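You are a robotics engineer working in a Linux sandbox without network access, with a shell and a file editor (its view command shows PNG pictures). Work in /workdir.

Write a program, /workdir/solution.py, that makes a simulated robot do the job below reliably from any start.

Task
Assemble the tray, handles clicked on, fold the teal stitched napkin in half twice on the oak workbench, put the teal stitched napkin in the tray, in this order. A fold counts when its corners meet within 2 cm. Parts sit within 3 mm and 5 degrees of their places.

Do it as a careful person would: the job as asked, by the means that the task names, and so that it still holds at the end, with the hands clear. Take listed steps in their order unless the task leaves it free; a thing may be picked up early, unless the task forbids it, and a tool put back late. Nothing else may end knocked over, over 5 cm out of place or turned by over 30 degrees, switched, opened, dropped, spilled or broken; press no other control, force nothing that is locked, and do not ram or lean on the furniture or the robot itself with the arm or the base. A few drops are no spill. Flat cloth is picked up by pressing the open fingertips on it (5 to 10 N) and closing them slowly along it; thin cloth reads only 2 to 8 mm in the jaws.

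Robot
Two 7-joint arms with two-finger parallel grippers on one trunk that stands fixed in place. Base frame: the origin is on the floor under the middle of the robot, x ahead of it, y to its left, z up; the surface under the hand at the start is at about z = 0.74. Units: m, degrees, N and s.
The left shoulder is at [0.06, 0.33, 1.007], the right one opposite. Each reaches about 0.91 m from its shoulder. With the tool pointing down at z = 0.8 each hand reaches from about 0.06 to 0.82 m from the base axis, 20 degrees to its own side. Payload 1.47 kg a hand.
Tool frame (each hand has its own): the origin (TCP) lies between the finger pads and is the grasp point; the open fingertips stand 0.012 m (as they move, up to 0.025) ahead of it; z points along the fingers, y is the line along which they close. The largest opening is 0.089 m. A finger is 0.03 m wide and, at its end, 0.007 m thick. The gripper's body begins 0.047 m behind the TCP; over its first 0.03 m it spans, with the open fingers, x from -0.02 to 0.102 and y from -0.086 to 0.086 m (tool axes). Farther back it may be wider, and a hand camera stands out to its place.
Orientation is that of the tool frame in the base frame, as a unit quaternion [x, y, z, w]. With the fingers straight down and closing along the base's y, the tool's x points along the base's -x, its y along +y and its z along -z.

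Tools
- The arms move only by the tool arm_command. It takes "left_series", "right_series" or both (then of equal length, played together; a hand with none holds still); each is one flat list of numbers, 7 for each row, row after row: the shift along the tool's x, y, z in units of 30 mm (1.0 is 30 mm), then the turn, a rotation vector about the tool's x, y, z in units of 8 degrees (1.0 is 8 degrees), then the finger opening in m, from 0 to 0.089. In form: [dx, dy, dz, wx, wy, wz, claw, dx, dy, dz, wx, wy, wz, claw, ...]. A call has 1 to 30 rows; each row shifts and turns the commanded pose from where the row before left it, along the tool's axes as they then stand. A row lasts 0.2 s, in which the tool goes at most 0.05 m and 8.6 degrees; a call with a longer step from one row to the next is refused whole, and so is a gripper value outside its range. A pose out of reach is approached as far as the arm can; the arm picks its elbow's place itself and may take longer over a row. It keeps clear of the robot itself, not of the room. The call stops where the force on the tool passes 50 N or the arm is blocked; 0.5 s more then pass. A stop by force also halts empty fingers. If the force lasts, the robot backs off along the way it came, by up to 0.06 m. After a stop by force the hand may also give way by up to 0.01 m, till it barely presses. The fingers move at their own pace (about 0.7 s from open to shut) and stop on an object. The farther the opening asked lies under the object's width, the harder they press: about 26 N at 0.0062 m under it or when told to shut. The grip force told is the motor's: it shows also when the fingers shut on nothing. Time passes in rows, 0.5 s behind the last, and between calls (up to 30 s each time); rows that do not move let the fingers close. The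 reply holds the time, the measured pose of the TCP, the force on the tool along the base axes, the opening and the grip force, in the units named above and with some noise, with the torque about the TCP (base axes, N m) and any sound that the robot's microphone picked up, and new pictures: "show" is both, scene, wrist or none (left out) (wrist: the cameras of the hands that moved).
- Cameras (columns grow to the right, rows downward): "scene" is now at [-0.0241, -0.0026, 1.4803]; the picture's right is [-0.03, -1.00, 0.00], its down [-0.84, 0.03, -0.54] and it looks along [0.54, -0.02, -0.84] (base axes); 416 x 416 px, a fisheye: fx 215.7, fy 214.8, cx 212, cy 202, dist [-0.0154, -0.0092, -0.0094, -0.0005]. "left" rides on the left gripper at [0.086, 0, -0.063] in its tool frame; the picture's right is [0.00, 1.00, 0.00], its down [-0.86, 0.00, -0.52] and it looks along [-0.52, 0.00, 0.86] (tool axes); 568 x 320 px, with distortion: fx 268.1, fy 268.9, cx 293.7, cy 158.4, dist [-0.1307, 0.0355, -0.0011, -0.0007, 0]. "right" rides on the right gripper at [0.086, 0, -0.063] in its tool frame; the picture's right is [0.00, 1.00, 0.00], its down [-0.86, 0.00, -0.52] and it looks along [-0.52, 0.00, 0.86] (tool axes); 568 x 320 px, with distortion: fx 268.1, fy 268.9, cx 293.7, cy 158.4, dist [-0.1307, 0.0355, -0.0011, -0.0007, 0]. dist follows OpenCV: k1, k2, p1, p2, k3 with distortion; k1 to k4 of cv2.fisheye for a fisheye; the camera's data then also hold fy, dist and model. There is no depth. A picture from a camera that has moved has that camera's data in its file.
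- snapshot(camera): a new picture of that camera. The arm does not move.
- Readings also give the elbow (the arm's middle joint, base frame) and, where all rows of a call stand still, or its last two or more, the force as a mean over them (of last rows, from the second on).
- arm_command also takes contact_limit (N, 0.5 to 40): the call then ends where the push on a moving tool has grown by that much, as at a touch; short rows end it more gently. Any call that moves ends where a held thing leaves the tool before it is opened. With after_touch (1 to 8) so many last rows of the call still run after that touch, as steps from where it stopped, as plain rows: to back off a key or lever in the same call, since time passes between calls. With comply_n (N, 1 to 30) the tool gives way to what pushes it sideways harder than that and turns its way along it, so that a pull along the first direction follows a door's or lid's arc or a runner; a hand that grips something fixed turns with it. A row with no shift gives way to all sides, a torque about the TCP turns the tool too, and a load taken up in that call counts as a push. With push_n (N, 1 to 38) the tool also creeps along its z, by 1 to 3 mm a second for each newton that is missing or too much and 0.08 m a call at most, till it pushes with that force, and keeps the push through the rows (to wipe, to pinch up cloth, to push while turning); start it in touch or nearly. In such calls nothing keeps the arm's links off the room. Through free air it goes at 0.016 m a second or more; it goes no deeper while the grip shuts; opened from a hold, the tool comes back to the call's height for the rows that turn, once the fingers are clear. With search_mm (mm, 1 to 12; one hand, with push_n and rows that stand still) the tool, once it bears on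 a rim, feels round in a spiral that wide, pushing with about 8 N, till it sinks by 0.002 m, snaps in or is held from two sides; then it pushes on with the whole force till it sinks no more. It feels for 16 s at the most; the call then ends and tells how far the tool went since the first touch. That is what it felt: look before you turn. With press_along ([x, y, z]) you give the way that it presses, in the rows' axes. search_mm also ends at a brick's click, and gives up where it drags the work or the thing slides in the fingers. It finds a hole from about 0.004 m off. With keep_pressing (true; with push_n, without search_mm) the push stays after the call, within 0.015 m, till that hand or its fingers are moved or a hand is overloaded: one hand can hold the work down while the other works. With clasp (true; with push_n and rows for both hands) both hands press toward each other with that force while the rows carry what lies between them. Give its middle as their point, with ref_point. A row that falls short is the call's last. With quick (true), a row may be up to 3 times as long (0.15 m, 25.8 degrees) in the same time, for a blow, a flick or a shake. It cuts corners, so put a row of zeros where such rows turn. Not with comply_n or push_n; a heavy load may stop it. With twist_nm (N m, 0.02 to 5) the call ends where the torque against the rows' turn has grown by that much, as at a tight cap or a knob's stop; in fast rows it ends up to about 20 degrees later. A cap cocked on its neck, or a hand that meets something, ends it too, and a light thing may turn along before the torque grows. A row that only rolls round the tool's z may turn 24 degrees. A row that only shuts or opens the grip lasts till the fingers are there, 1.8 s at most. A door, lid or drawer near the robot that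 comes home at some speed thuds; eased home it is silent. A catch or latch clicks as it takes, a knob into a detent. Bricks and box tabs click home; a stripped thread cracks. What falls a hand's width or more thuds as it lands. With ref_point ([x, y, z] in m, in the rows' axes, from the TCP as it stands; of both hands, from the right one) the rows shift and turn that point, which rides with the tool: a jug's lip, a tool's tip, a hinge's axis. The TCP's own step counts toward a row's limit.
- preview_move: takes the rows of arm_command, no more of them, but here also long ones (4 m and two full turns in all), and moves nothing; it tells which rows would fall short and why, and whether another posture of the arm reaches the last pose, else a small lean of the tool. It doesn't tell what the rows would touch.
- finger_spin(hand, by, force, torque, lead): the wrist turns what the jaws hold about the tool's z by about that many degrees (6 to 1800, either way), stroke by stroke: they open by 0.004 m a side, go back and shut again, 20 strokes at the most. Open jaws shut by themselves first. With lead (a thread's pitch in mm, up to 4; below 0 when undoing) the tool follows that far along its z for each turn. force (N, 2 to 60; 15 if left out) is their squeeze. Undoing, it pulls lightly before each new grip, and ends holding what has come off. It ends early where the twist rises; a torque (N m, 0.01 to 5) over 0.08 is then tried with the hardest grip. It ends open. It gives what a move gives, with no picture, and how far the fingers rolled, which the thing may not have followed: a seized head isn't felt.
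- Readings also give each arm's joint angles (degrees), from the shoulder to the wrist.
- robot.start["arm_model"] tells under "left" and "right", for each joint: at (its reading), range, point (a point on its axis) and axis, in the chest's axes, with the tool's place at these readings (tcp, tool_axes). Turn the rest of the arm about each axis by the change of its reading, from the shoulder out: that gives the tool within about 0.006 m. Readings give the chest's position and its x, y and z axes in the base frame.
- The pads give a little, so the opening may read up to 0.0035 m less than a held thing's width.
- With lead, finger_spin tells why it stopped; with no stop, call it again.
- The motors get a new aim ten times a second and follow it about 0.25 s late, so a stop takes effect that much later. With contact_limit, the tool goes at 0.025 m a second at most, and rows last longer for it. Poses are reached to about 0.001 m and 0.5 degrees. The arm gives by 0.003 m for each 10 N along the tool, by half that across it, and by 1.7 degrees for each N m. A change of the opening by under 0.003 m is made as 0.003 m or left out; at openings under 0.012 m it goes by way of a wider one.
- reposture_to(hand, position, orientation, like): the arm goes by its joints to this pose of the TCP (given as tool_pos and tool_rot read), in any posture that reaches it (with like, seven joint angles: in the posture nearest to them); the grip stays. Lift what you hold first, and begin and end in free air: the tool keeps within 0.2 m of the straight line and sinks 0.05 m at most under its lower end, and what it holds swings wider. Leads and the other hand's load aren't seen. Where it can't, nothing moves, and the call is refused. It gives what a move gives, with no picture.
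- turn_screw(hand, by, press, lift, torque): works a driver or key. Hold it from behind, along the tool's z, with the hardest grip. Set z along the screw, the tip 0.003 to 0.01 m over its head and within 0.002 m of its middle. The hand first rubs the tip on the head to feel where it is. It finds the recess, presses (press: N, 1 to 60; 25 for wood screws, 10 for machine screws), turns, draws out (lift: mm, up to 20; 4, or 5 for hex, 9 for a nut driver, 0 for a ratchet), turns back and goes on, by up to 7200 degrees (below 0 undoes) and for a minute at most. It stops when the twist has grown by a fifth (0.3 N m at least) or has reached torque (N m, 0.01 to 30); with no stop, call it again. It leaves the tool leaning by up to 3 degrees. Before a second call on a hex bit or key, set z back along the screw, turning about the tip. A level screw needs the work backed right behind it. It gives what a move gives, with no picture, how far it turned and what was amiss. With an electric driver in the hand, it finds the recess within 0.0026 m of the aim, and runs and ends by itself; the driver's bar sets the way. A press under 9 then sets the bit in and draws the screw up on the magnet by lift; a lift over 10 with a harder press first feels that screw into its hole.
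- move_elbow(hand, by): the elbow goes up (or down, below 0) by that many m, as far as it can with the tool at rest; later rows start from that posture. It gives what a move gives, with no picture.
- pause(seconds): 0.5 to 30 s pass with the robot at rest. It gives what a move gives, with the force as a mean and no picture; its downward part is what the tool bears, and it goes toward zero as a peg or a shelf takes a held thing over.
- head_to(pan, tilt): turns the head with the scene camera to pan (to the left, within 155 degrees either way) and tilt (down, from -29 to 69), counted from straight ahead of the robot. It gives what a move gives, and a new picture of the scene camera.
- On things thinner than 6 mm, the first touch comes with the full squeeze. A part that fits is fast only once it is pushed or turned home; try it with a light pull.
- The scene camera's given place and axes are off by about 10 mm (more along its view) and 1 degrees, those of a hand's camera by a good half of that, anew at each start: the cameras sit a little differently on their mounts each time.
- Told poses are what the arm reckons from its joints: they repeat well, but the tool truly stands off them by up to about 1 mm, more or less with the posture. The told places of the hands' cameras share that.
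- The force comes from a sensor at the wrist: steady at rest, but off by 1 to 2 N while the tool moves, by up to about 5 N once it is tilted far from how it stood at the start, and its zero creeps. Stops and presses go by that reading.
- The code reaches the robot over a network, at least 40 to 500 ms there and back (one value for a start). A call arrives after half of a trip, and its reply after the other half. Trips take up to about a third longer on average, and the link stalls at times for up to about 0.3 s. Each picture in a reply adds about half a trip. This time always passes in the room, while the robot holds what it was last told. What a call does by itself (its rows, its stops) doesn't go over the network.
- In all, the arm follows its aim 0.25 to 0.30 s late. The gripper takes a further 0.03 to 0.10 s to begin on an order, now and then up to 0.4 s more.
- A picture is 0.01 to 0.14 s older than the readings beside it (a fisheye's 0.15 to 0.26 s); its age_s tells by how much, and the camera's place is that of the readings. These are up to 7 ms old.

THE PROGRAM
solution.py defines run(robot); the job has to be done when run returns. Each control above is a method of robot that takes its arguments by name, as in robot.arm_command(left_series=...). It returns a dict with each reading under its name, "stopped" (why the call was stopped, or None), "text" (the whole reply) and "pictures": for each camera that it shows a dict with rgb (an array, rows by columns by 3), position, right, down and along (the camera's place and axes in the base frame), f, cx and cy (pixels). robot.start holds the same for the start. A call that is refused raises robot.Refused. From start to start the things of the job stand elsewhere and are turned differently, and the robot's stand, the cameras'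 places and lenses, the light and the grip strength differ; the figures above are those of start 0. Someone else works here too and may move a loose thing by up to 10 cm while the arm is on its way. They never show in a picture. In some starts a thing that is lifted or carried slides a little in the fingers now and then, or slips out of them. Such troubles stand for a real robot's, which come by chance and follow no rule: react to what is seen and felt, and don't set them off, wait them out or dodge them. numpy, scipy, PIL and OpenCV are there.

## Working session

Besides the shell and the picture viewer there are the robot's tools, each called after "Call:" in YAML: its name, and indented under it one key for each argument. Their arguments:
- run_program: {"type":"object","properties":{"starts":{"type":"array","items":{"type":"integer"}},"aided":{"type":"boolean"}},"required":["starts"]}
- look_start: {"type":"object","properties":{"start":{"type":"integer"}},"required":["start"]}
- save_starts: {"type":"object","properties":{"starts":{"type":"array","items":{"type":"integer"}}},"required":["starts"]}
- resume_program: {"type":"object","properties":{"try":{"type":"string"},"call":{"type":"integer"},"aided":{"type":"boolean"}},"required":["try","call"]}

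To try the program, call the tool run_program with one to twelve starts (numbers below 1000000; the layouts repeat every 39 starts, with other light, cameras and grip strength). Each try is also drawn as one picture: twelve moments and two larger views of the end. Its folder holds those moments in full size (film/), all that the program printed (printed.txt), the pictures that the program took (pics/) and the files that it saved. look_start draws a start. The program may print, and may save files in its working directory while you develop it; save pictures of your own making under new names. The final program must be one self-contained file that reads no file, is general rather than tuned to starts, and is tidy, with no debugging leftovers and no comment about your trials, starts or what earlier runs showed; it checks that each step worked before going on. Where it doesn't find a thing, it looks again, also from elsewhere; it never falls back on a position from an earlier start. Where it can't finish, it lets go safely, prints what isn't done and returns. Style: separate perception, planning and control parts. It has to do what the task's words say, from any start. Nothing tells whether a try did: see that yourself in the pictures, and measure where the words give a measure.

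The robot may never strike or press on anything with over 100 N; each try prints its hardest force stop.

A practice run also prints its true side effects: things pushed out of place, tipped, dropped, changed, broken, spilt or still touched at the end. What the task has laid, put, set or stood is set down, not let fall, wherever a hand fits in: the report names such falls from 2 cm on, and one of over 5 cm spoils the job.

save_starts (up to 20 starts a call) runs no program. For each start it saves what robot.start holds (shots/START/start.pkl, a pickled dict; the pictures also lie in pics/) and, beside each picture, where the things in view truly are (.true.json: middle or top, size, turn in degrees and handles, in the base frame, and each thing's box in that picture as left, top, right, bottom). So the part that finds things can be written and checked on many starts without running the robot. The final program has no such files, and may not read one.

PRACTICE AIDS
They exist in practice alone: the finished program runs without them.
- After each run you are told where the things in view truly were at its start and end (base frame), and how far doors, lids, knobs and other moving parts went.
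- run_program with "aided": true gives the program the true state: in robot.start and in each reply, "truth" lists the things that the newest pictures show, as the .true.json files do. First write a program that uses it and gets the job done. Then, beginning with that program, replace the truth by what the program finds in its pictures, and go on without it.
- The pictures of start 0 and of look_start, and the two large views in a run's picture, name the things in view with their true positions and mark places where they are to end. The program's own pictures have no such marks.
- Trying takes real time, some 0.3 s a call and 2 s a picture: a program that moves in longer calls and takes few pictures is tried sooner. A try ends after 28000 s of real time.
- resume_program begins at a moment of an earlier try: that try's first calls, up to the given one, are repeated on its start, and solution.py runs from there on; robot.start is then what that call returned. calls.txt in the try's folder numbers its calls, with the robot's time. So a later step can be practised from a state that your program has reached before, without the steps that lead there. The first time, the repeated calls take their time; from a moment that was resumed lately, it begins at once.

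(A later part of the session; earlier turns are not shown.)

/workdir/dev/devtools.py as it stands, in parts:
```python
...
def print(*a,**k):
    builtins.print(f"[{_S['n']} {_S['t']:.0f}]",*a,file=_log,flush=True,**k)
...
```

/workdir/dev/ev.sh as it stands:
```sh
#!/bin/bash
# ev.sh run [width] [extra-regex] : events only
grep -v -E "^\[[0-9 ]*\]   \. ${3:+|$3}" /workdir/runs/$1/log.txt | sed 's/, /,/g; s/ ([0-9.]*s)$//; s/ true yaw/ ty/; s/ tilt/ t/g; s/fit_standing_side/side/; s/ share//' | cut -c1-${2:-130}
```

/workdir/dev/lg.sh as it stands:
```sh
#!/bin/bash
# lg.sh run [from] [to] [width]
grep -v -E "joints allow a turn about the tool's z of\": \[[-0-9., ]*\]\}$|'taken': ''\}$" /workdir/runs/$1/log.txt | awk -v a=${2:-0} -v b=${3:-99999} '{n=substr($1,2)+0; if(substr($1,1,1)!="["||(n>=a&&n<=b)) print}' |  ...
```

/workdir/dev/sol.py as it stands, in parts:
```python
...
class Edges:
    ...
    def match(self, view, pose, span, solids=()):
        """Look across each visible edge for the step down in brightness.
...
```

Call:
run_program:
  starts: [3,17,12,24,4,8,11,14,20,27,31,21]
  aided: true

```text
start 3: the program ran to its end; ended at 441 s after 304 calls; force stops 0; side effects: none; picture: runs/058_start3/film.png
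truly, at the start (base frame, m): notched tray side middle [0.688, -0.22, 0.767], turned 0.0 degrees; plain tray side middle [0.688, -0.266, 0.763], turned 0.0 degrees; notched tray side middle [0.688, -0.312, 0.767], turned 0.0 degrees; plain tray side middle [0.688, -0.358, 0.763], turned 0.0 degrees; brass handle middle [0.72, -0.547, 0.744], turned -5.0 degrees; teal stitched napkin middle [0.707, 0.209, 0.741], its own corners [[0.837, 0.085, 0.741], [0.833, 0.329, 0.742], [0.586, 0.328, 0.741], [0.59, 0.084, 0.743]], 100% lying open; oak workbench top [0.698, -0.39, 0.74], turned -90.0 degrees; tray top [0.688, -0.075, 0.754], turned -90.0 degrees; napkin tray middle [0.688, -0.075, 0.75], turned -90.0 degrees
truly, at the end (base frame, m): notched tray side middle [0.686, -0.22, 0.767], turned 0.0 degrees; plain tray side middle [0.807, -0.072, 0.748], turned 90.0 degrees; notched tray side middle [0.687, -0.312, 0.767], turned 0.0 degrees; plain tray side middle [0.687, -0.358, 0.763], turned 0.0 degrees; teal stitched napkin middle [0.707, 0.209, 0.741], its own corners [[0.837, 0.085, 0.741], [0.833, 0.329, 0.742], [0.586, 0.328, 0.741], [0.59, 0.084, 0.743]], 100% lying open; oak workbench top [0.698, -0.39, 0.74], turned -90.0 degrees; tray top [0.685, -0.075, 0.754], turned -90.0 degrees

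start 17: the program ran to its end; ended at 903 s after 537 calls; force stops 0; side effects: none; picture: runs/058_start17/film.png
truly, at the start (base frame, m): notched tray side middle [0.638, -0.12, 0.767], turned 0.0 degrees; plain tray side middle [0.638, -0.166, 0.763], turned 0.0 degrees; notched tray side middle [0.638, -0.212, 0.767], turned 0.0 degrees; plain tray side middle [0.638, -0.258, 0.763], turned 0.0 degrees; brass handle middle [0.724, -0.347, 0.75], turned -95.0 degrees; brass handle middle [0.549, -0.373, 0.748], turned -100.0 degrees; teal stitched napkin middle [0.645, 0.323, 0.741], its own corners [[0.758, 0.183, 0.741], [0.786, 0.426, 0.742], [0.54, 0.457, 0.741], [0.513, 0.214, 0.743]], 100% lying open; oak workbench top [0.648, -0.29, 0.74], turned -90.0 degrees; tray top [0.638, 0.025, 0.754], turned -90.0 degrees; napkin tray middle [0.638, 0.025, 0.75], turned -90.0 degrees
truly, at the end (base frame, m): notched tray side middle [0.391, 0.056, 0.761], turned 0.0 degrees; plain tray side middle [0.474, -0.028, 0.757], turned -90.0 degrees; notched tray side middle [0.609, -0.163, 0.758], turned 21.0 degrees; plain tray side middle [0.554, 0.004, 0.767], turned 90.0 degrees; brass handle middle [0.724, -0.348, 0.75], turned -95.0 degrees; brass handle middle [0.549, -0.374, 0.748], turned -100.0 degrees; teal stitched napkin middle [0.645, 0.323, 0.741], its own corners [[0.758, 0.183, 0.741], [0.786, 0.426, 0.742], [0.54, 0.457, 0.741], [0.513, 0.214, 0.743]], 100% lying open; oak workbench top [0.648, -0.29, 0.74], turned -90.0 degrees; tray top [0.637, 0.024, 0.754], turned -90.0 degrees

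start 12: the program ran to its end; ended at 414 s after 265 calls; force stops 0; side effects: none; picture: runs/058_start12/film.png
truly, at the start (base frame, m): notched tray side middle [0.688, -0.27, 0.767], turned 0.0 degrees; plain tray side middle [0.688, -0.316, 0.763], turned 0.0 degrees; notched tray side middle [0.688, -0.362, 0.767], turned 0.0 degrees; plain tray side middle [0.688, -0.408, 0.763], turned 0.0 degrees; brass handle middle [0.745, -0.5, 0.75], turned -105.0 degrees; brass handle middle [0.567, -0.49, 0.748], turned 24.0 degrees; teal stitched napkin middle [0.642, 0.208, 0.741], its own corners [[0.715, 0.045, 0.741], [0.803, 0.273, 0.742], [0.574, 0.364, 0.741], [0.486, 0.137, 0.743]], 100% lying open; oak workbench top [0.698, -0.44, 0.74], turned -90.0 degrees; tray top [0.688, -0.125, 0.754], turned -90.0 degrees
truly, at the end (base frame, m): notched tray side middle [0.688, -0.041, 0.771], turned 0.0 degrees; plain tray side middle [0.771, -0.125, 0.767], turned 90.0 degrees; notched tray side middle [0.687, -0.208, 0.771], turned 0.0 degrees; plain tray side middle [0.604, -0.123, 0.767], turned 90.0 degrees; brass handle middle [0.567, -0.49, 0.748], turned 24.0 degrees; teal stitched napkin middle [0.642, 0.208, 0.741], its own corners [[0.715, 0.045, 0.741], [0.803, 0.273, 0.742], [0.574, 0.364, 0.741], [0.486, 0.137, 0.743]], 100% lying open; oak workbench top [0.698, -0.44, 0.74], turned -90.0 degrees; tray top [0.688, -0.124, 0.754], turned -90.0 degrees; napkin tray middle [0.688, -0.124, 0.75], turned -90.0 degrees; tray parts board middle [0.688, -0.259, 0.751], turned -90.0 degrees

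start 24: the program ran to its end; ended at 633 s after 382 calls; force stops 0; side effects: none; picture: runs/058_start24/film.png
truly, at the start (base frame, m): notched tray side middle [0.688, -0.12, 0.767], turned 0.0 degrees; plain tray side middle [0.688, -0.166, 0.763], turned 0.0 degrees; notched tray side middle [0.688, -0.212, 0.767], turned 0.0 degrees; plain tray side middle [0.688, -0.258, 0.763], turned 0.0 degrees; brass handle middle [0.737, -0.443, 0.744], turned -126.0 degrees; brass handle middle [0.594, -0.145, 0.75], turned -5.0 degrees; teal stitched napkin middle [0.624, 0.328, 0.741], its own corners [[0.778, 0.239, 0.741], [0.718, 0.475, 0.742], [0.478, 0.415, 0.741], [0.539, 0.179, 0.743]], 100% lying open; oak workbench top [0.698, -0.29, 0.74], turned -90.0 degrees; tray top [0.688, 0.025, 0.754], turned -90.0 degrees; napkin tray middle [0.688, 0.025, 0.75], turned -90.0 degrees
truly, at the end (base frame, m): notched tray side middle [0.688, -0.12, 0.767], turned 0.0 degrees; plain tray side middle [0.771, 0.024, 0.767], turned 90.0 degrees; plain tray side middle [0.675, -0.239, 0.755], turned 2.0 degrees; brass handle middle [0.594, -0.145, 0.75], turned -5.0 degrees; teal stitched napkin middle [0.624, 0.328, 0.741], its own corners [[0.778, 0.239, 0.741], [0.718, 0.475, 0.742], [0.478, 0.415, 0.741], [0.539, 0.179, 0.743]], 100% lying open; tray top [0.688, 0.025, 0.754], turned -90.0 degrees; napkin tray middle [0.688, 0.025, 0.75], turned -90.0 degrees

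start 4: the program ran to its end; ended at 724 s after 465 calls; force stops 1, the hardest at 50 N; side effects: nt right is still touched; picture: runs/058_start4/film.png
truly, at the start (base frame, m): notched tray side middle [0.588, -0.17, 0.767], turned 0.0 degrees; plain tray side middle [0.588, -0.216, 0.763], turned 0.0 degrees; notched tray side middle [0.588, -0.262, 0.767], turned 0.0 degrees; plain tray side middle [0.588, -0.308, 0.763], turned 0.0 degrees; brass handle middle [0.62, -0.43, 0.747], turned 50.0 degrees; brass handle middle [0.529, -0.4, 0.75], turned -177.0 degrees; teal stitched napkin middle [0.567, 0.287, 0.741], its own corners [[0.732, 0.219, 0.741], [0.64, 0.445, 0.742], [0.41, 0.354, 0.741], [0.503, 0.128, 0.743]], 100% lying open; oak workbench top [0.598, -0.34, 0.74], turned -90.0 degrees; tray top [0.588, -0.025, 0.754], turned -90.0 degrees; tray parts board middle [0.588, -0.16, 0.751], turned -90.0 degrees; napkin tray middle [0.588, -0.025, 0.75], turned -90.0 degrees
truly, at the end (base frame, m): notched tray side middle [0.589, 0.058, 0.771], turned -180.0 degrees; plain tray side middle [0.673, -0.025, 0.767], turned 90.0 degrees; notched tray side middle [0.359, -0.181, 0.813], turned 0.0 degrees; plain tray side middle [0.506, -0.026, 0.767], turned 90.0 degrees; brass handle middle [0.53, -0.402, 0.75], turned -177.0 degrees; teal stitched napkin middle [0.567, 0.287, 0.741], its own corners [[0.732, 0.219, 0.741], [0.64, 0.445, 0.742], [0.41, 0.354, 0.741], [0.503, 0.128, 0.743]], 100% lying open; oak workbench top [0.598, -0.34, 0.74], turned -90.0 degrees; tray top [0.589, -0.026, 0.754], turned -90.0 degrees; tray parts board middle [0.589, -0.161, 0.751], turned -90.0 degrees; napkin tray middle [0.589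, -0.026, 0.75], turned -90.0 degrees

start 8: the program ran to its end; ended at 241 s after 154 calls; force stops 0; side effects: none; picture: runs/058_start8/film.png
truly, at the start (base frame, m): notched tray side middle [0.688, -0.22, 0.767], turned 0.0 degrees; plain tray side middle [0.688, -0.266, 0.763], turned 0.0 degrees; notched tray side middle [0.688, -0.312, 0.767], turned 0.0 degrees; plain tray side middle [0.688, -0.358, 0.763], turned 0.0 degrees; brass handle middle [0.747, -0.39, 0.75], turned 167.0 degrees; brass handle middle [0.593, -0.392, 0.75], turned -5.0 degrees; teal stitched napkin middle [0.663, 0.224, 0.741], its own corners [[0.819, 0.137, 0.741], [0.754, 0.372, 0.742], [0.515, 0.309, 0.741], [0.581, 0.074, 0.743]], 100% lying open; oak workbench top [0.698, -0.39, 0.74], turned -90.0 degrees; tray top [0.688, -0.075, 0.754], turned -90.0 degrees
truly, at the end (base frame, m): notched tray side middle [0.689, 0.009, 0.771], turned 0.0 degrees; plain tray side middle [0.773, -0.074, 0.767], turned 90.0 degrees; notched tray side middle [0.69, -0.157, 0.771], turned 0.0 degrees; plain tray side middle [0.606, -0.074, 0.767], turned 90.0 degrees; brass handle middle [0.747, -0.39, 0.75], turned 167.0 degrees; brass handle middle [0.593, -0.392, 0.75], turned -5.0 degrees; teal stitched napkin middle [0.663, 0.224, 0.741], its own corners [[0.819, 0.137, 0.741], [0.754, 0.372, 0.742], [0.515, 0.309, 0.741], [0.581, 0.074, 0.743]], 100% lying open; oak workbench top [0.698, -0.39, 0.74], turned -90.0 degrees; tray top [0.689, -0.074, 0.754], turned -90.0 degrees; napkin tray middle [0.689, -0.074, 0.75], turned -90.0 degrees; tray parts board middle [0.688, -0.21, 0.751], turned -90.0 degrees

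start 11: the program ran to its end; ended at 1748 s after 1137 calls; force stops 0; side effects: nt left is still touched; picture: runs/058_start11/film.png
truly, at the start (base frame, m): notched tray side middle [0.638, -0.12, 0.767], turned 0.0 degrees; plain tray side middle [0.638, -0.166, 0.763], turned 0.0 degrees; notched tray side middle [0.638, -0.212, 0.767], turned 0.0 degrees; plain tray side middle [0.638, -0.258, 0.763], turned 0.0 degrees; brass handle middle [0.76, -0.385, 0.744], turned 28.0 degrees; brass handle middle [0.546, -0.341, 0.75], turned -95.0 degrees; teal stitched napkin middle [0.658, 0.313, 0.741], its own corners [[0.801, 0.205, 0.741], [0.768, 0.447, 0.742], [0.523, 0.416, 0.741], [0.556, 0.175, 0.743]], 100% lying open; oak workbench top [0.648, -0.29, 0.74], turned -90.0 degrees; tray top [0.638, 0.025, 0.754], turned -90.0 degrees; napkin tray middle [0.638, 0.025, 0.75], turned -90.0 degrees
truly, at the end (base frame, m): notched tray side middle [0.644, 0.108, 0.808], turned 0.0 degrees; plain tray side middle [0.724, 0.046, 0.767], turned 90.0 degrees; notched tray side middle [0.638, -0.212, 0.767], turned 0.0 degrees; plain tray side middle [0.558, 0.046, 0.767], turned 90.0 degrees; teal stitched napkin middle [0.658, 0.313, 0.741], its own corners [[0.801, 0.205, 0.741], [0.768, 0.447, 0.742], [0.523, 0.416, 0.741], [0.556, 0.175, 0.743]], 100% lying open; tray top [0.641, 0.026, 0.754], turned -90.0 degrees; napkin tray middle [0.641, 0.026, 0.75], turned -90.0 degrees; tray parts board middle [0.64, -0.109, 0.751], turned -90.0 degrees

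start 14: the program ran to its end; ended at 254 s after 161 calls; force stops 0; side effects: none; picture: runs/058_start14/film.png
truly, at the start (base frame, m): notched tray side middle [0.688, -0.27, 0.767], turned 0.0 degrees; plain tray side middle [0.688, -0.316, 0.763], turned 0.0 degrees; notched tray side middle [0.688, -0.362, 0.767], turned 0.0 degrees; plain tray side middle [0.688, -0.408, 0.763], turned 0.0 degrees; brass handle middle [0.722, -0.49, 0.75], turned 109.0 degrees; brass handle middle [0.666, -0.491, 0.75], turned 20.0 degrees; teal stitched napkin middle [0.674, 0.175, 0.741], its own corners [[0.836, 0.099, 0.741], [0.755, 0.329, 0.742], [0.521, 0.25, 0.741], [0.602, 0.019, 0.743]], 100% lying open; oak workbench top [0.698, -0.44, 0.74], turned -90.0 degrees; tray top [0.688, -0.125, 0.754], turned -90.0 degrees; napkin tray middle [0.688, -0.125, 0.75], turned -90.0 degrees
truly, at the end (base frame, m): notched tray side middle [0.686, -0.042, 0.771], turned 0.0 degrees; plain tray side middle [0.769, -0.125, 0.767], turned 90.0 degrees; notched tray side middle [0.687, -0.209, 0.771], turned 0.0 degrees; plain tray side middle [0.603, -0.126, 0.767], turned 90.0 degrees; teal stitched napkin middle [0.674, 0.175, 0.741], its own corners [[0.836, 0.099, 0.741], [0.755, 0.329, 0.742], [0.521, 0.25, 0.741], [0.602, 0.019, 0.743]], 100% lying open; oak workbench top [0.698, -0.44, 0.74], turned -90.0 degrees; tray top [0.686, -0.125, 0.754], turned -90.0 degrees; napkin tray middle [0.686, -0.125, 0.75], turned -90.0 degrees; tray parts board middle [0.687, -0.26, 0.751], turned -90.0 degrees

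start 20: the program ran to its end; ended at 526 s after 299 calls; force stops 0; side effects: none; picture: runs/058_start20/film.png
truly, at the start (base frame, m): notched tray side middle [0.638, -0.12, 0.767], turned 0.0 degrees; plain tray side middle [0.638, -0.166, 0.763], turned 0.0 degrees; notched tray side middle [0.638, -0.212, 0.767], turned 0.0 degrees; plain tray side middle [0.638, -0.258, 0.763], turned 0.0 degrees; brass handle middle [0.694, -0.431, 0.744], turned -99.0 degrees; brass handle middle [0.588, -0.45, 0.744], turned 109.0 degrees; teal stitched napkin middle [0.661, 0.367, 0.741], its own corners [[0.796, 0.249, 0.741], [0.781, 0.493, 0.742], [0.535, 0.48, 0.741], [0.549, 0.237, 0.743]], 100% lying open; oak workbench top [0.648, -0.29, 0.74], turned -90.0 degrees; tray top [0.638, 0.025, 0.754], turned -90.0 degrees; tray parts board middle [0.638, -0.11, 0.751], turned -90.0 degrees; napkin tray middle [0.638, 0.025, 0.75], turned -90.0 degrees
truly, at the end (base frame, m): notched tray side middle [0.638, 0.109, 0.771], turned -180.0 degrees; plain tray side middle [0.722, 0.026, 0.767], turned 90.0 degrees; notched tray side middle [0.639, -0.058, 0.771], turned 0.0 degrees; plain tray side middle [0.555, 0.025, 0.767], turned 90.0 degrees; teal stitched napkin middle [0.661, 0.367, 0.741], its own corners [[0.796, 0.249, 0.741], [0.781, 0.493, 0.742], [0.535, 0.48, 0.741], [0.549, 0.237, 0.743]], 100% lying open; oak workbench top [0.648, -0.29, 0.74], turned -90.0 degrees; tray top [0.638, 0.025, 0.754], turned -90.0 degrees; napkin tray middle [0.638, 0.025, 0.75], turned -90.0 degrees; tray parts board middle [0.638, -0.11, 0.751], turned -90.0 degrees

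start 27: the program ran to its end; ended at 325 s after 163 calls; force stops 0; side effects: nt right is still touched; picture: runs/058_start27/film.png
truly, at the start (base frame, m): notched tray side middle [0.588, -0.27, 0.767], turned 0.0 degrees; plain tray side middle [0.588, -0.316, 0.763], turned 0.0 degrees; notched tray side middle [0.588, -0.362, 0.767], turned 0.0 degrees; plain tray side middle [0.588, -0.408, 0.763], turned 0.0 degrees; brass handle middle [0.739, -0.293, 0.744], turned -80.0 degrees; brass handle middle [0.529, -0.515, 0.749], turned -16.0 degrees; teal stitched napkin middle [0.591, 0.172, 0.741], its own corners [[0.704, 0.033, 0.741], [0.731, 0.275, 0.742], [0.486, 0.306, 0.741], [0.459, 0.063, 0.743]], 100% lying open; oak workbench top [0.598, -0.44, 0.74], turned -90.0 degrees; tray top [0.588, -0.125, 0.754], turned -90.0 degrees; napkin tray middle [0.588, -0.125, 0.75], turned -90.0 degrees; tray parts board middle [0.588, -0.26, 0.751], turned -90.0 degrees
truly, at the end (base frame, m): notched tray side middle [0.589, -0.04, 0.771], turned 0.0 degrees; plain tray side middle [0.672, -0.124, 0.767], turned 90.0 degrees; notched tray side middle [0.588, -0.188, 0.798], turned 0.0 degrees; plain tray side middle [0.505, -0.124, 0.767], turned 90.0 degrees; teal stitched napkin middle [0.591, 0.172, 0.741], its own corners [[0.704, 0.033, 0.741], [0.731, 0.275, 0.742], [0.486, 0.306, 0.741], [0.459, 0.063, 0.743]], 100% lying open; oak workbench top [0.598, -0.44, 0.74], turned -90.0 degrees; tray top [0.589, -0.124, 0.754], turned -90.0 degrees; napkin tray middle [0.589, -0.124, 0.75], turned -90.0 degrees; tray parts board middle [0.588, -0.26, 0.751], turned -90.0 degrees; reel stand leaflet middle [0.856, 0.68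, 1.133], turned -90.0 degrees; sample book leaflet middle [0.856, 0.68, 0.833], turned -90.0 degrees

start 31: the program ran to its end; ended at 1183 s after 693 calls; force stops 0; side effects: none; picture: runs/058_start31/film.png
truly, at the start (base frame, m): notched tray side middle [0.638, -0.22, 0.767], turned 0.0 degrees; plain tray side middle [0.638, -0.266, 0.763], turned 0.0 degrees; notched tray side middle [0.638, -0.312, 0.767], turned 0.0 degrees; plain tray side middle [0.638, -0.358, 0.763], turned 0.0 degrees; brass handle middle [0.674, -0.178, 0.756], turned -19.0 degrees; brass handle middle [0.605, -0.447, 0.75], turned 98.0 degrees; teal stitched napkin middle [0.663, 0.198, 0.741], its own corners [[0.808, 0.093, 0.741], [0.771, 0.334, 0.742], [0.526, 0.299, 0.741], [0.564, 0.058, 0.743]], 100% lying open; oak workbench top [0.648, -0.39, 0.74], turned -90.0 degrees; tray top [0.638, -0.075, 0.754], turned -90.0 degrees
truly, at the end (base frame, m): plain tray side middle [0.421, 0.085, 0.757], turned 1.0 degrees; plain tray side middle [0.673, -0.053, 0.757], turned 79.0 degrees; brass handle middle [0.42, -0.061, 0.758], turned 180.0 degrees; teal stitched napkin middle [0.663, 0.198, 0.741], its own corners [[0.808, 0.093, 0.741], [0.771, 0.334, 0.742], [0.526, 0.299, 0.741], [0.564, 0.058, 0.743]], 100% lying open; oak workbench top [0.648, -0.39, 0.74], turned -90.0 degrees; tray top [0.748, -0.073, 0.756], turned -101.0 degrees; napkin tray middle [0.748, -0.073, 0.752], turned -101.0 degrees; tray parts board middle [0.725, -0.204, 0.751], turned -99.0 degrees

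start 21: the program ran to its end; ended at 1253 s after 781 calls; force stops 0; side effects: none; picture: runs/058_start21/film.png
truly, at the start (base frame, m): notched tray side middle [0.688, -0.17, 0.767], turned 0.0 degrees; plain tray side middle [0.688, -0.216, 0.763], turned 0.0 degrees; notched tray side middle [0.688, -0.262, 0.767], turned 0.0 degrees; plain tray side middle [0.688, -0.308, 0.763], turned 0.0 degrees; brass handle middle [0.732, -0.42, 0.749], turned -106.0 degrees; brass handle middle [0.591, -0.423, 0.748], turned 76.0 degrees; teal stitched napkin middle [0.736, 0.253, 0.741], its own corners [[0.879, 0.145, 0.741], [0.846, 0.387, 0.742], [0.601, 0.356, 0.741], [0.634, 0.114, 0.743]], 100% lying open; oak workbench top [0.698, -0.34, 0.74], turned -90.0 degrees; tray top [0.688, -0.025, 0.754], turned -90.0 degrees; napkin tray middle [0.688, -0.025, 0.75], turned -90.0 degrees
truly, at the end (base frame, m): notched tray side middle [0.791, -0.024, 0.771], turned -93.0 degrees; plain tray side middle [0.824, -0.067, 0.748], turned 89.0 degrees; notched tray side middle [0.696, -0.26, 0.767], turned -2.0 degrees; plain tray side middle [0.624, -0.02, 0.767], turned 87.0 degrees; teal stitched napkin middle [0.736, 0.253, 0.741], its own corners [[0.879, 0.145, 0.741], [0.846, 0.387, 0.742], [0.601, 0.356, 0.741], [0.634, 0.114, 0.743]], 100% lying open; oak workbench top [0.698, -0.34, 0.74], turned -90.0 degrees; tray top [0.708, -0.023, 0.754], turned -93.0 degrees; napkin tray middle [0.708, -0.023, 0.75], turned -93.0 degrees; tray parts board middle [0.702, -0.158, 0.751], turned -92.0 degrees
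```

```bash
cd /workdir && cat > dev/dr.sh <<'E'
#!/bin/bash
for d in /workdir/runs/$1_start*; do python3 - $d <<'P'
import sys,re
d=sys.argv[1]; out=[]
for l in open(d+'/log.txt'):
    m=re.match(r'\[(\d+) \d+\] (.*)',l)
    if not m: continue
    n,t=m.groups(); t=t.replace(', ',',')
    if t.startswith('DROP'): out.append(f"\n   [{n}]DROP "+t.split()[1][0])
    elif t.startswith(('Mishap','Stopped','CRASH')):
        s=t.replace('Mishap: ','').replace('the fingers ','').replace(' side','')[:34]
        if not(out and 'DROP' in out[-1] and 'slipped' in s): out.append(f"[{n}]"+s)
    elif t.startswith('Done'): out.append('DONE')
    elif t.startswith('< find_side'):
        e=re.search(r'err \[(.*?)\]',t); e=e and round(sum(float(x)**2 for x in e.group(1).split(','))**.5)
        if out and out[-1].startswith('fs'): out.pop()
        out.append(f"fs{t[18:22]}/e{e}")
    elif t.startswith('< plan_loose_grasp') : out.append('G'+t.split()[2][:1]+(t.split()[4][:2] if ' w ' in t else ''))
    elif t.startswith('< plan_drag'): out.append('drag')
    elif t.startswith('< reseat'): out.append('reseat')
    elif t.startswith('< is_home True'): out.append('OK')
print(d.split('start')[1]+':',' '.join(out)[:int(sys.argv[2]) if len(sys.argv)>2 else 900])
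P
done
E
chmod +x dev/dr.sh; for d in runs/058_start*; do grep -q PECK $d/log.txt && { echo "$d $(grep VARIANT $d/log.txt | cut -d' ' -f4)"; grep PECK $d/log.txt | sed -E 's/.*PECK //; s/, /,/g; s/\(\[[0-9]*,-?[0-9]*,[0-9]*\],([0-9]*)\)/\1/g; s/ \[[-0-9.]*,[-0-9.]*\] / /' | tr '\n' ';' ; echo; }; done
```

```text
runs/058_start12 mode='peck',f=3,p=5,att=3
(0,0) 16.9 17.0 [-0.01,0.03] [0,0];(1,0) 16.8 16.8 [-0.06,0.08] [0,0];(-1,0) 8.2 8.2 [-0.02,-0.04] [0,0];(2,0) 16.8 16.7 [-0.03,-0.1] [0,0];(-2,0) 9.0 9.0 [-0.04,-0.05] [0,0];(0,1) 17.2 16.7 [-0.05,0.24] [0,0];(0,-1) 7.7 7.7 [0.06,-0.02] [0,0];(0,2) 17.1 17.0 [-0.08,0.04] [0,0];(0,-2) 16.7 16.0 [-0.09,-0.28] [0,0];(3,0) 16.9 16.8 [-0.04,0.13] [0,0];(-3,0) 17.2 16.7 [-0.05,0.26] [0,0];(0,3) 16.7 16.7 [-0.04,0.08] [0,0];(0,-3) 16.8 16.7 [-0.04,0.08] [0,0];(0,0) 7.5 7.5 [0.0,-0.02] [0,0];(0,0) 16.8 16.7 [-0.01,0.02] [0,0];(1,0) 17.2 17.0 [-0.07,0.03] [0,0];(-1,0) 8.9 8.9 [-0.01,-0.1] [0,0];(2,0) 17.3 16.8 [-0.07,-0.19] [0,0];(-2,0) 8.1 8.1 [-0.04,-0.06] [0,0];(0,1) 13.7 13.7 [0.0,0.12] [0,0];(0,-1) 13.7 14.0 [-0.05,0.09] [0,0];(0,2) 13.5 12.7 [0.01,0.29] [0,1];(0,-2) 13.6 9.0 [0.02,-0.04] [1,1];(3,0) 14.4 13.6 [0.01,-0.31] [0,0];(-3,0) 12.0 12.0 [0.03,-0.11] [0,0];(0,3) 31.3 30.5 [-0.02,-0.28] [0,0];(0,-3) 30.8 30.7 [-0.05,0.12] [0,0];(0,0) 14.0 13.8 [-0.07,-0.11] [0,0];
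```

```bash
cd /workdir && dev/dr.sh 058
```

```text
11: 
   [37]DROP p fs0.94/e3 GF6. fs0.66/e2 OK 
   [111]DROP p OK fs1.04/e2 GN drag fs1.18/e3 GT34 OK 
   [206]DROP n OK OK fs0.89/e2 GT34 [243]missed a notched. reseat OK reseat OK fs0.79/e3 GT34 [391]a notched did not go home. OK OK [489]a notched did not go home. OK reseat OK [600]a notched did not go home. reseat OK OK [705]a notched did not go home. OK reseat OK [811]a notched did not go home. reseat OK OK [917]a notched did not go home. OK reseat OK [1027]a notched did not go home. reseat OK reseat OK [1137]a notched did not go home. [1137]Stopped a notched did not go home
12: OK OK OK OK DONE
14: OK OK [89]the tray was not felt under the he OK OK OK [136]the tray was not felt under the he OK DONE
17: 
   [37]DROP p fs0.87/e4 GF6. fs0.64/e5 reseat OK 
   [119]DROP p OK OK 
   [153]DROP n OK OK fs0.87/e2 OK 
   [254]DROP n fs0.75/e2 [335]the tray is not in sight. [365]a notched slipped out of the finge [393]the tray is not in sight. [421]the tray is not in sight. [451]the tray is not in sight. [479]the tray is not in sight. [509]the tray is not in sight. [537]the tray is not in sight. [537]Stopped the tray is not in sight
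20: 
   [37]DROP p GN drag fs0.93/e1 GT34 OK 
   [117]DROP p OK fs0.92/e3 OK 
   [174]DROP n OK OK fs1.13/e2 GT34 OK 
   [254]DROP n fs0.96/e2 OK DONE
21: 
   [37]DROP p fs0.91/e1 GF34 fs0.67/e2 GT34 OK 
   [133]DROP p OK fs1.03/e2 GT34 OK 
   [209]DROP n fs0.58/e4 GF6. fs0.48/e41 [282]met something on the way to a plai GN drag fs0.52/e5 GN drag fs0.47/e25 GN drag fs0.58/e109 [419]a plain did not stay in its place. OK reseat OK fs0.64/e47 GN [458]there is no room to get at a notch OK OK fs0.68/e48 GN [482]there is no room to get at a notch reseat OK OK fs0.65/e44 GN [517]there is no room to get at a notch reseat GF6. reseat [595]a plain did not stay in its place. reseat OK OK fs0.66/e43 GN [630]there is no room to get at a notch GF6. reseat reseat [705]a plain did not stay in its place. GF6. reseat GF6. [781]a plain did not stay in its place. [781]Stopped a plain did not stay in it
24: 
   [37]DROP p fs0.74/e4 GT34 OK 
   [109]DROP p [110]stopped in row 5 (right hand): the [111]a plain slipped out of the fingers OK fs0.42/e476 [142]missed a plain. OK fs0.41/e490 [173]missed a plain. OK fs0.40/e514 [204]missed a plain. OK fs0.40/e506 [233]missed a plain. OK fs0.39/e511 [264]missed a plain. OK fs0.41/e506 [293]missed a plain. OK fs0.38/e518 [328]missed a plain. OK fs0.40/e510 GF6. [357]missed a plain. OK fs0.40/e516 [382]missed a plain. [382]Stopped missed a plain
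27: [38]a plain slipped out of the fingers OK OK [97]the tray was not felt under the he OK OK OK [163]the tray was not felt under the he [163]Stopped the tray was not felt unde
3: 
   [37]DROP p fs0.70/e4 GT34 [68]missed a plain. fs0.61/e42 GF6. [93]missed a plain. fs0.89/e2 GN drag fs0.69/e2 GN drag fs0.69/e2 GN drag fs0.42/e577 [188]missed a plain. [206]reposture_to was refused: it found [222]reposture_to was refused: it found [238]reposture_to was refused: it found [254]reposture_to was refused: it found [270]reposture_to was refused: it found [286]reposture_to was refused: it found [302]reposture_to was refused: it found [304]reposture_to was refused: it found [304]Stopped reposture_to was refused: 
31: GT44 GT44 
   [59]DROP p fs0.99/e4 OK 
   [110]DROP p reseat reseat reseat reseat reseat [172]a plain did not stay in its place. reseat reseat reseat reseat reseat [231]a plain did not stay in its place. reseat reseat reseat GF6. [304]a plain did not stay in its place. GF6. GF6. GF6. GF6. GF6. [359]a plain did not stay in its place. GF6. GF6. GF6. GF6. GF6. [414]a plain did not stay in its place. GF6. GF6. GF6. GF6. GF6. [469]a plain did not stay in its place. GF6. GF6. GF6. GF6. GF6. [526]a plain did not stay in its place. GF6. GF6. GF6. GF6. GF6. [581]a plain did not stay in its place. GF6. GF6. GF6. GF6. GF6. [638]a plain did not stay in its place. GF6. GF6. GF6. GF6. GF6. [693]a plain did not stay in its place. [693]Stopped a plain did not stay in it
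4: 
   [37]DROP p fs0.96/e4 GT34 OK 
   [107]DROP p OK fs1.06/e3 GF34 fs0.77/e1 GT34 OK 
   [204]DROP n OK OK fs1.17/e2 GT34 OK 
   [282]DROP n fs1.16/e1 GT34 [309]stopped in row 1 (right hand): the fs1.16/e1 GT34 [328]stopped in row 1 (right hand): the fs1.17/e1 GT34 [347]stopped in row 1 (right hand): the fs1.15/e1 GT34 [370]missed a notched. fs1.17/e1 GT34 [391]missed a notched. fs1.15/e2 GT34 [410]stopped in row 1 (right hand): the fs1.12/e2 GT34 [433]missed a notched. fs1.11/e1 GT34 [465]the arm fell short of a pose. [465]Stopped the arm fell short of a po
8: OK OK [85]the tray was not felt under the he OK OK OK [129]the tray was not felt under the he OK DONE
```

```bash
cd /workdir && cat > dev/e2.sh <<'E'
#!/bin/bash
# e2.sh run from to : compact events
/workdir/dev/ev.sh $1 ${4:-140} "calibrate|fit_handle|plan_spot|> lower" | awk -v a=$2 -v b=$3 '{n=substr($1,2)+0; if(n>=a&&n<=b) print}' | sed -E 's/^\[([0-9]*) [0-9]*\] (< )?/\1 /; s/ side / /; s/plan_//'
E
chmod +x dev/e2.sh; dev/e2.sh 058_start31 109 150; echo; dev/e2.sh 058_start4 296 310; dev/lg.sh 058_start4 301 312 150 | grep -v "<"
```

```text
110 DROP plain 17 18
112 Mishap: a plain slipped out of the fingers.
116 fit_tray 0.79 d [-3.2,-0.0,0.0] 0.23 err [-3.7,0.2,-0.2] ty -90.0 t 0
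116 1.00 [717.3,-73.7,750.0] yaw 90.1 t 6.0 err [-2.9,1.3,-0.1] ty 90.0 t 0
116 is_home False plain [-0.2,-0.0,0.2] yaw -0.1 t 6.0
116 fitting plain tip [-0.1,0.0,18.3] lean 24 t 0 spare 50 roll 77 78 goal [717.4,-83.5,790.5]
123 reseat plain side
127 fit_tray 0.83 d [6.2,-0.1,0.0] 0.41 err [5.6,1.1,-0.2] ty -90.0 t 0
127 0.99 [723.6,-73.1,750.5] yaw 90.4 t 11.1 err [2.3,0.8,0.1] ty 90.0 t 0
127 is_home False plain [0.2,-0.0,0.6] yaw -0.1 t 11.1
127 fitting plain tip [-0.0,0.0,14.3] lean 8 t 0 spare 25 roll 71 72 goal [723.6,-76.8,788.4]
135 reseat plain side
139 fit_tray 0.85 d [6.8,0.5,0.0] -0.03 err [7.4,0.6,-0.1] ty -90.0 t 0
139 1.00 [730.4,-73.1,750.7] yaw 90.0 t 12.8 err [2.6,0.9,0.3] ty 90.0 t 0
139 is_home False plain [0.3,-0.0,0.8] yaw 0.0 t 12.8
139 fitting plain tip [-0.0,0.0,14.3] lean 8 t 0 spare 19 roll 71 72 goal [730.4,-76.9,788.4]
147 reseat plain side

298 find_side score 0.99 [586.4,-204.3,751.0] yaw 179.1 t 76.1 err [0.7,0.1,0.0] ty -1.0 t 70
306 find_side score 1.16 [586.0,-204.5,752.5] yaw 179.7 t 78.8 err [0.1,0.1,0.6] ty -1.0 t 70
306 is_home False notched [-2.8,-98.0,1.9] yaw 179.5 t 78.8
306 fitting None
306 loose_grasp True w 34.0 op 54.0 tip [0.0,-1.8,17.0] z [ 0. -1.  0.] roll -10
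309 Mishap: stopped in row 1 (right hand): the held thing left the tool; the commanded pose is now the measured one.
[301 501] . r[500.1,-134.8,925.4] F[-0.9,0.2,0.0] w88.7 J[-40,-21,69,145,41,16,-19] 
[303 502] . r[501.0,-134.5,940.1] F[-0.9,0.2,0.0] w88.7 J[-38,-23,66,144,41,19,-19] 
[304 504]   . repos {'hand': 'right','position': [0.501,-0.1345,0.94]} r[501.5,-135.1,940.1] F[-0.4,0.2,-0.1] w88.7 J[23,4,0,117,0,59,0] 
[305 506] . r[604.2,-183.0,937.9] F[-0.5,0.2,-0.3] w88.7 J[18,17,-3,101,1,59,-1] 
[307 508] . r[585.2,-198.4,812.3] F[-0.4,0.4,-0.1] w54.0 J[12,24,-1,113,17,42,-2] 
[308 510] .{'contact_limit': 6} r[586.1,-191.8,777.2] F[-0.3,0.5,0.4] w54.0 J[12,28,0,113,18,38,-2] 
[309 512] . r[587.7,-193.4,782.1] F[-0.8,0.4,1.0] w0.0 J[12,28,0,113,18,38,-2] stopped in row 1 (right hand): the held thing left the tool; the comman
[309 512] Mishap: stopped in row 1 (right hand): the held thing left the tool; the commanded pose is now the measured one.
[310 515] . r[578.6,-109.2,920.9] F[-0.8,0.3,0.1] w88.7 J[18,7,4,126,7,22,-14] 
[312 517] . r[509.3,11.0,921.0] F[-0.6,0.3,0.1] w88.7 J[31,7,7,126,-10,23,16] 
```

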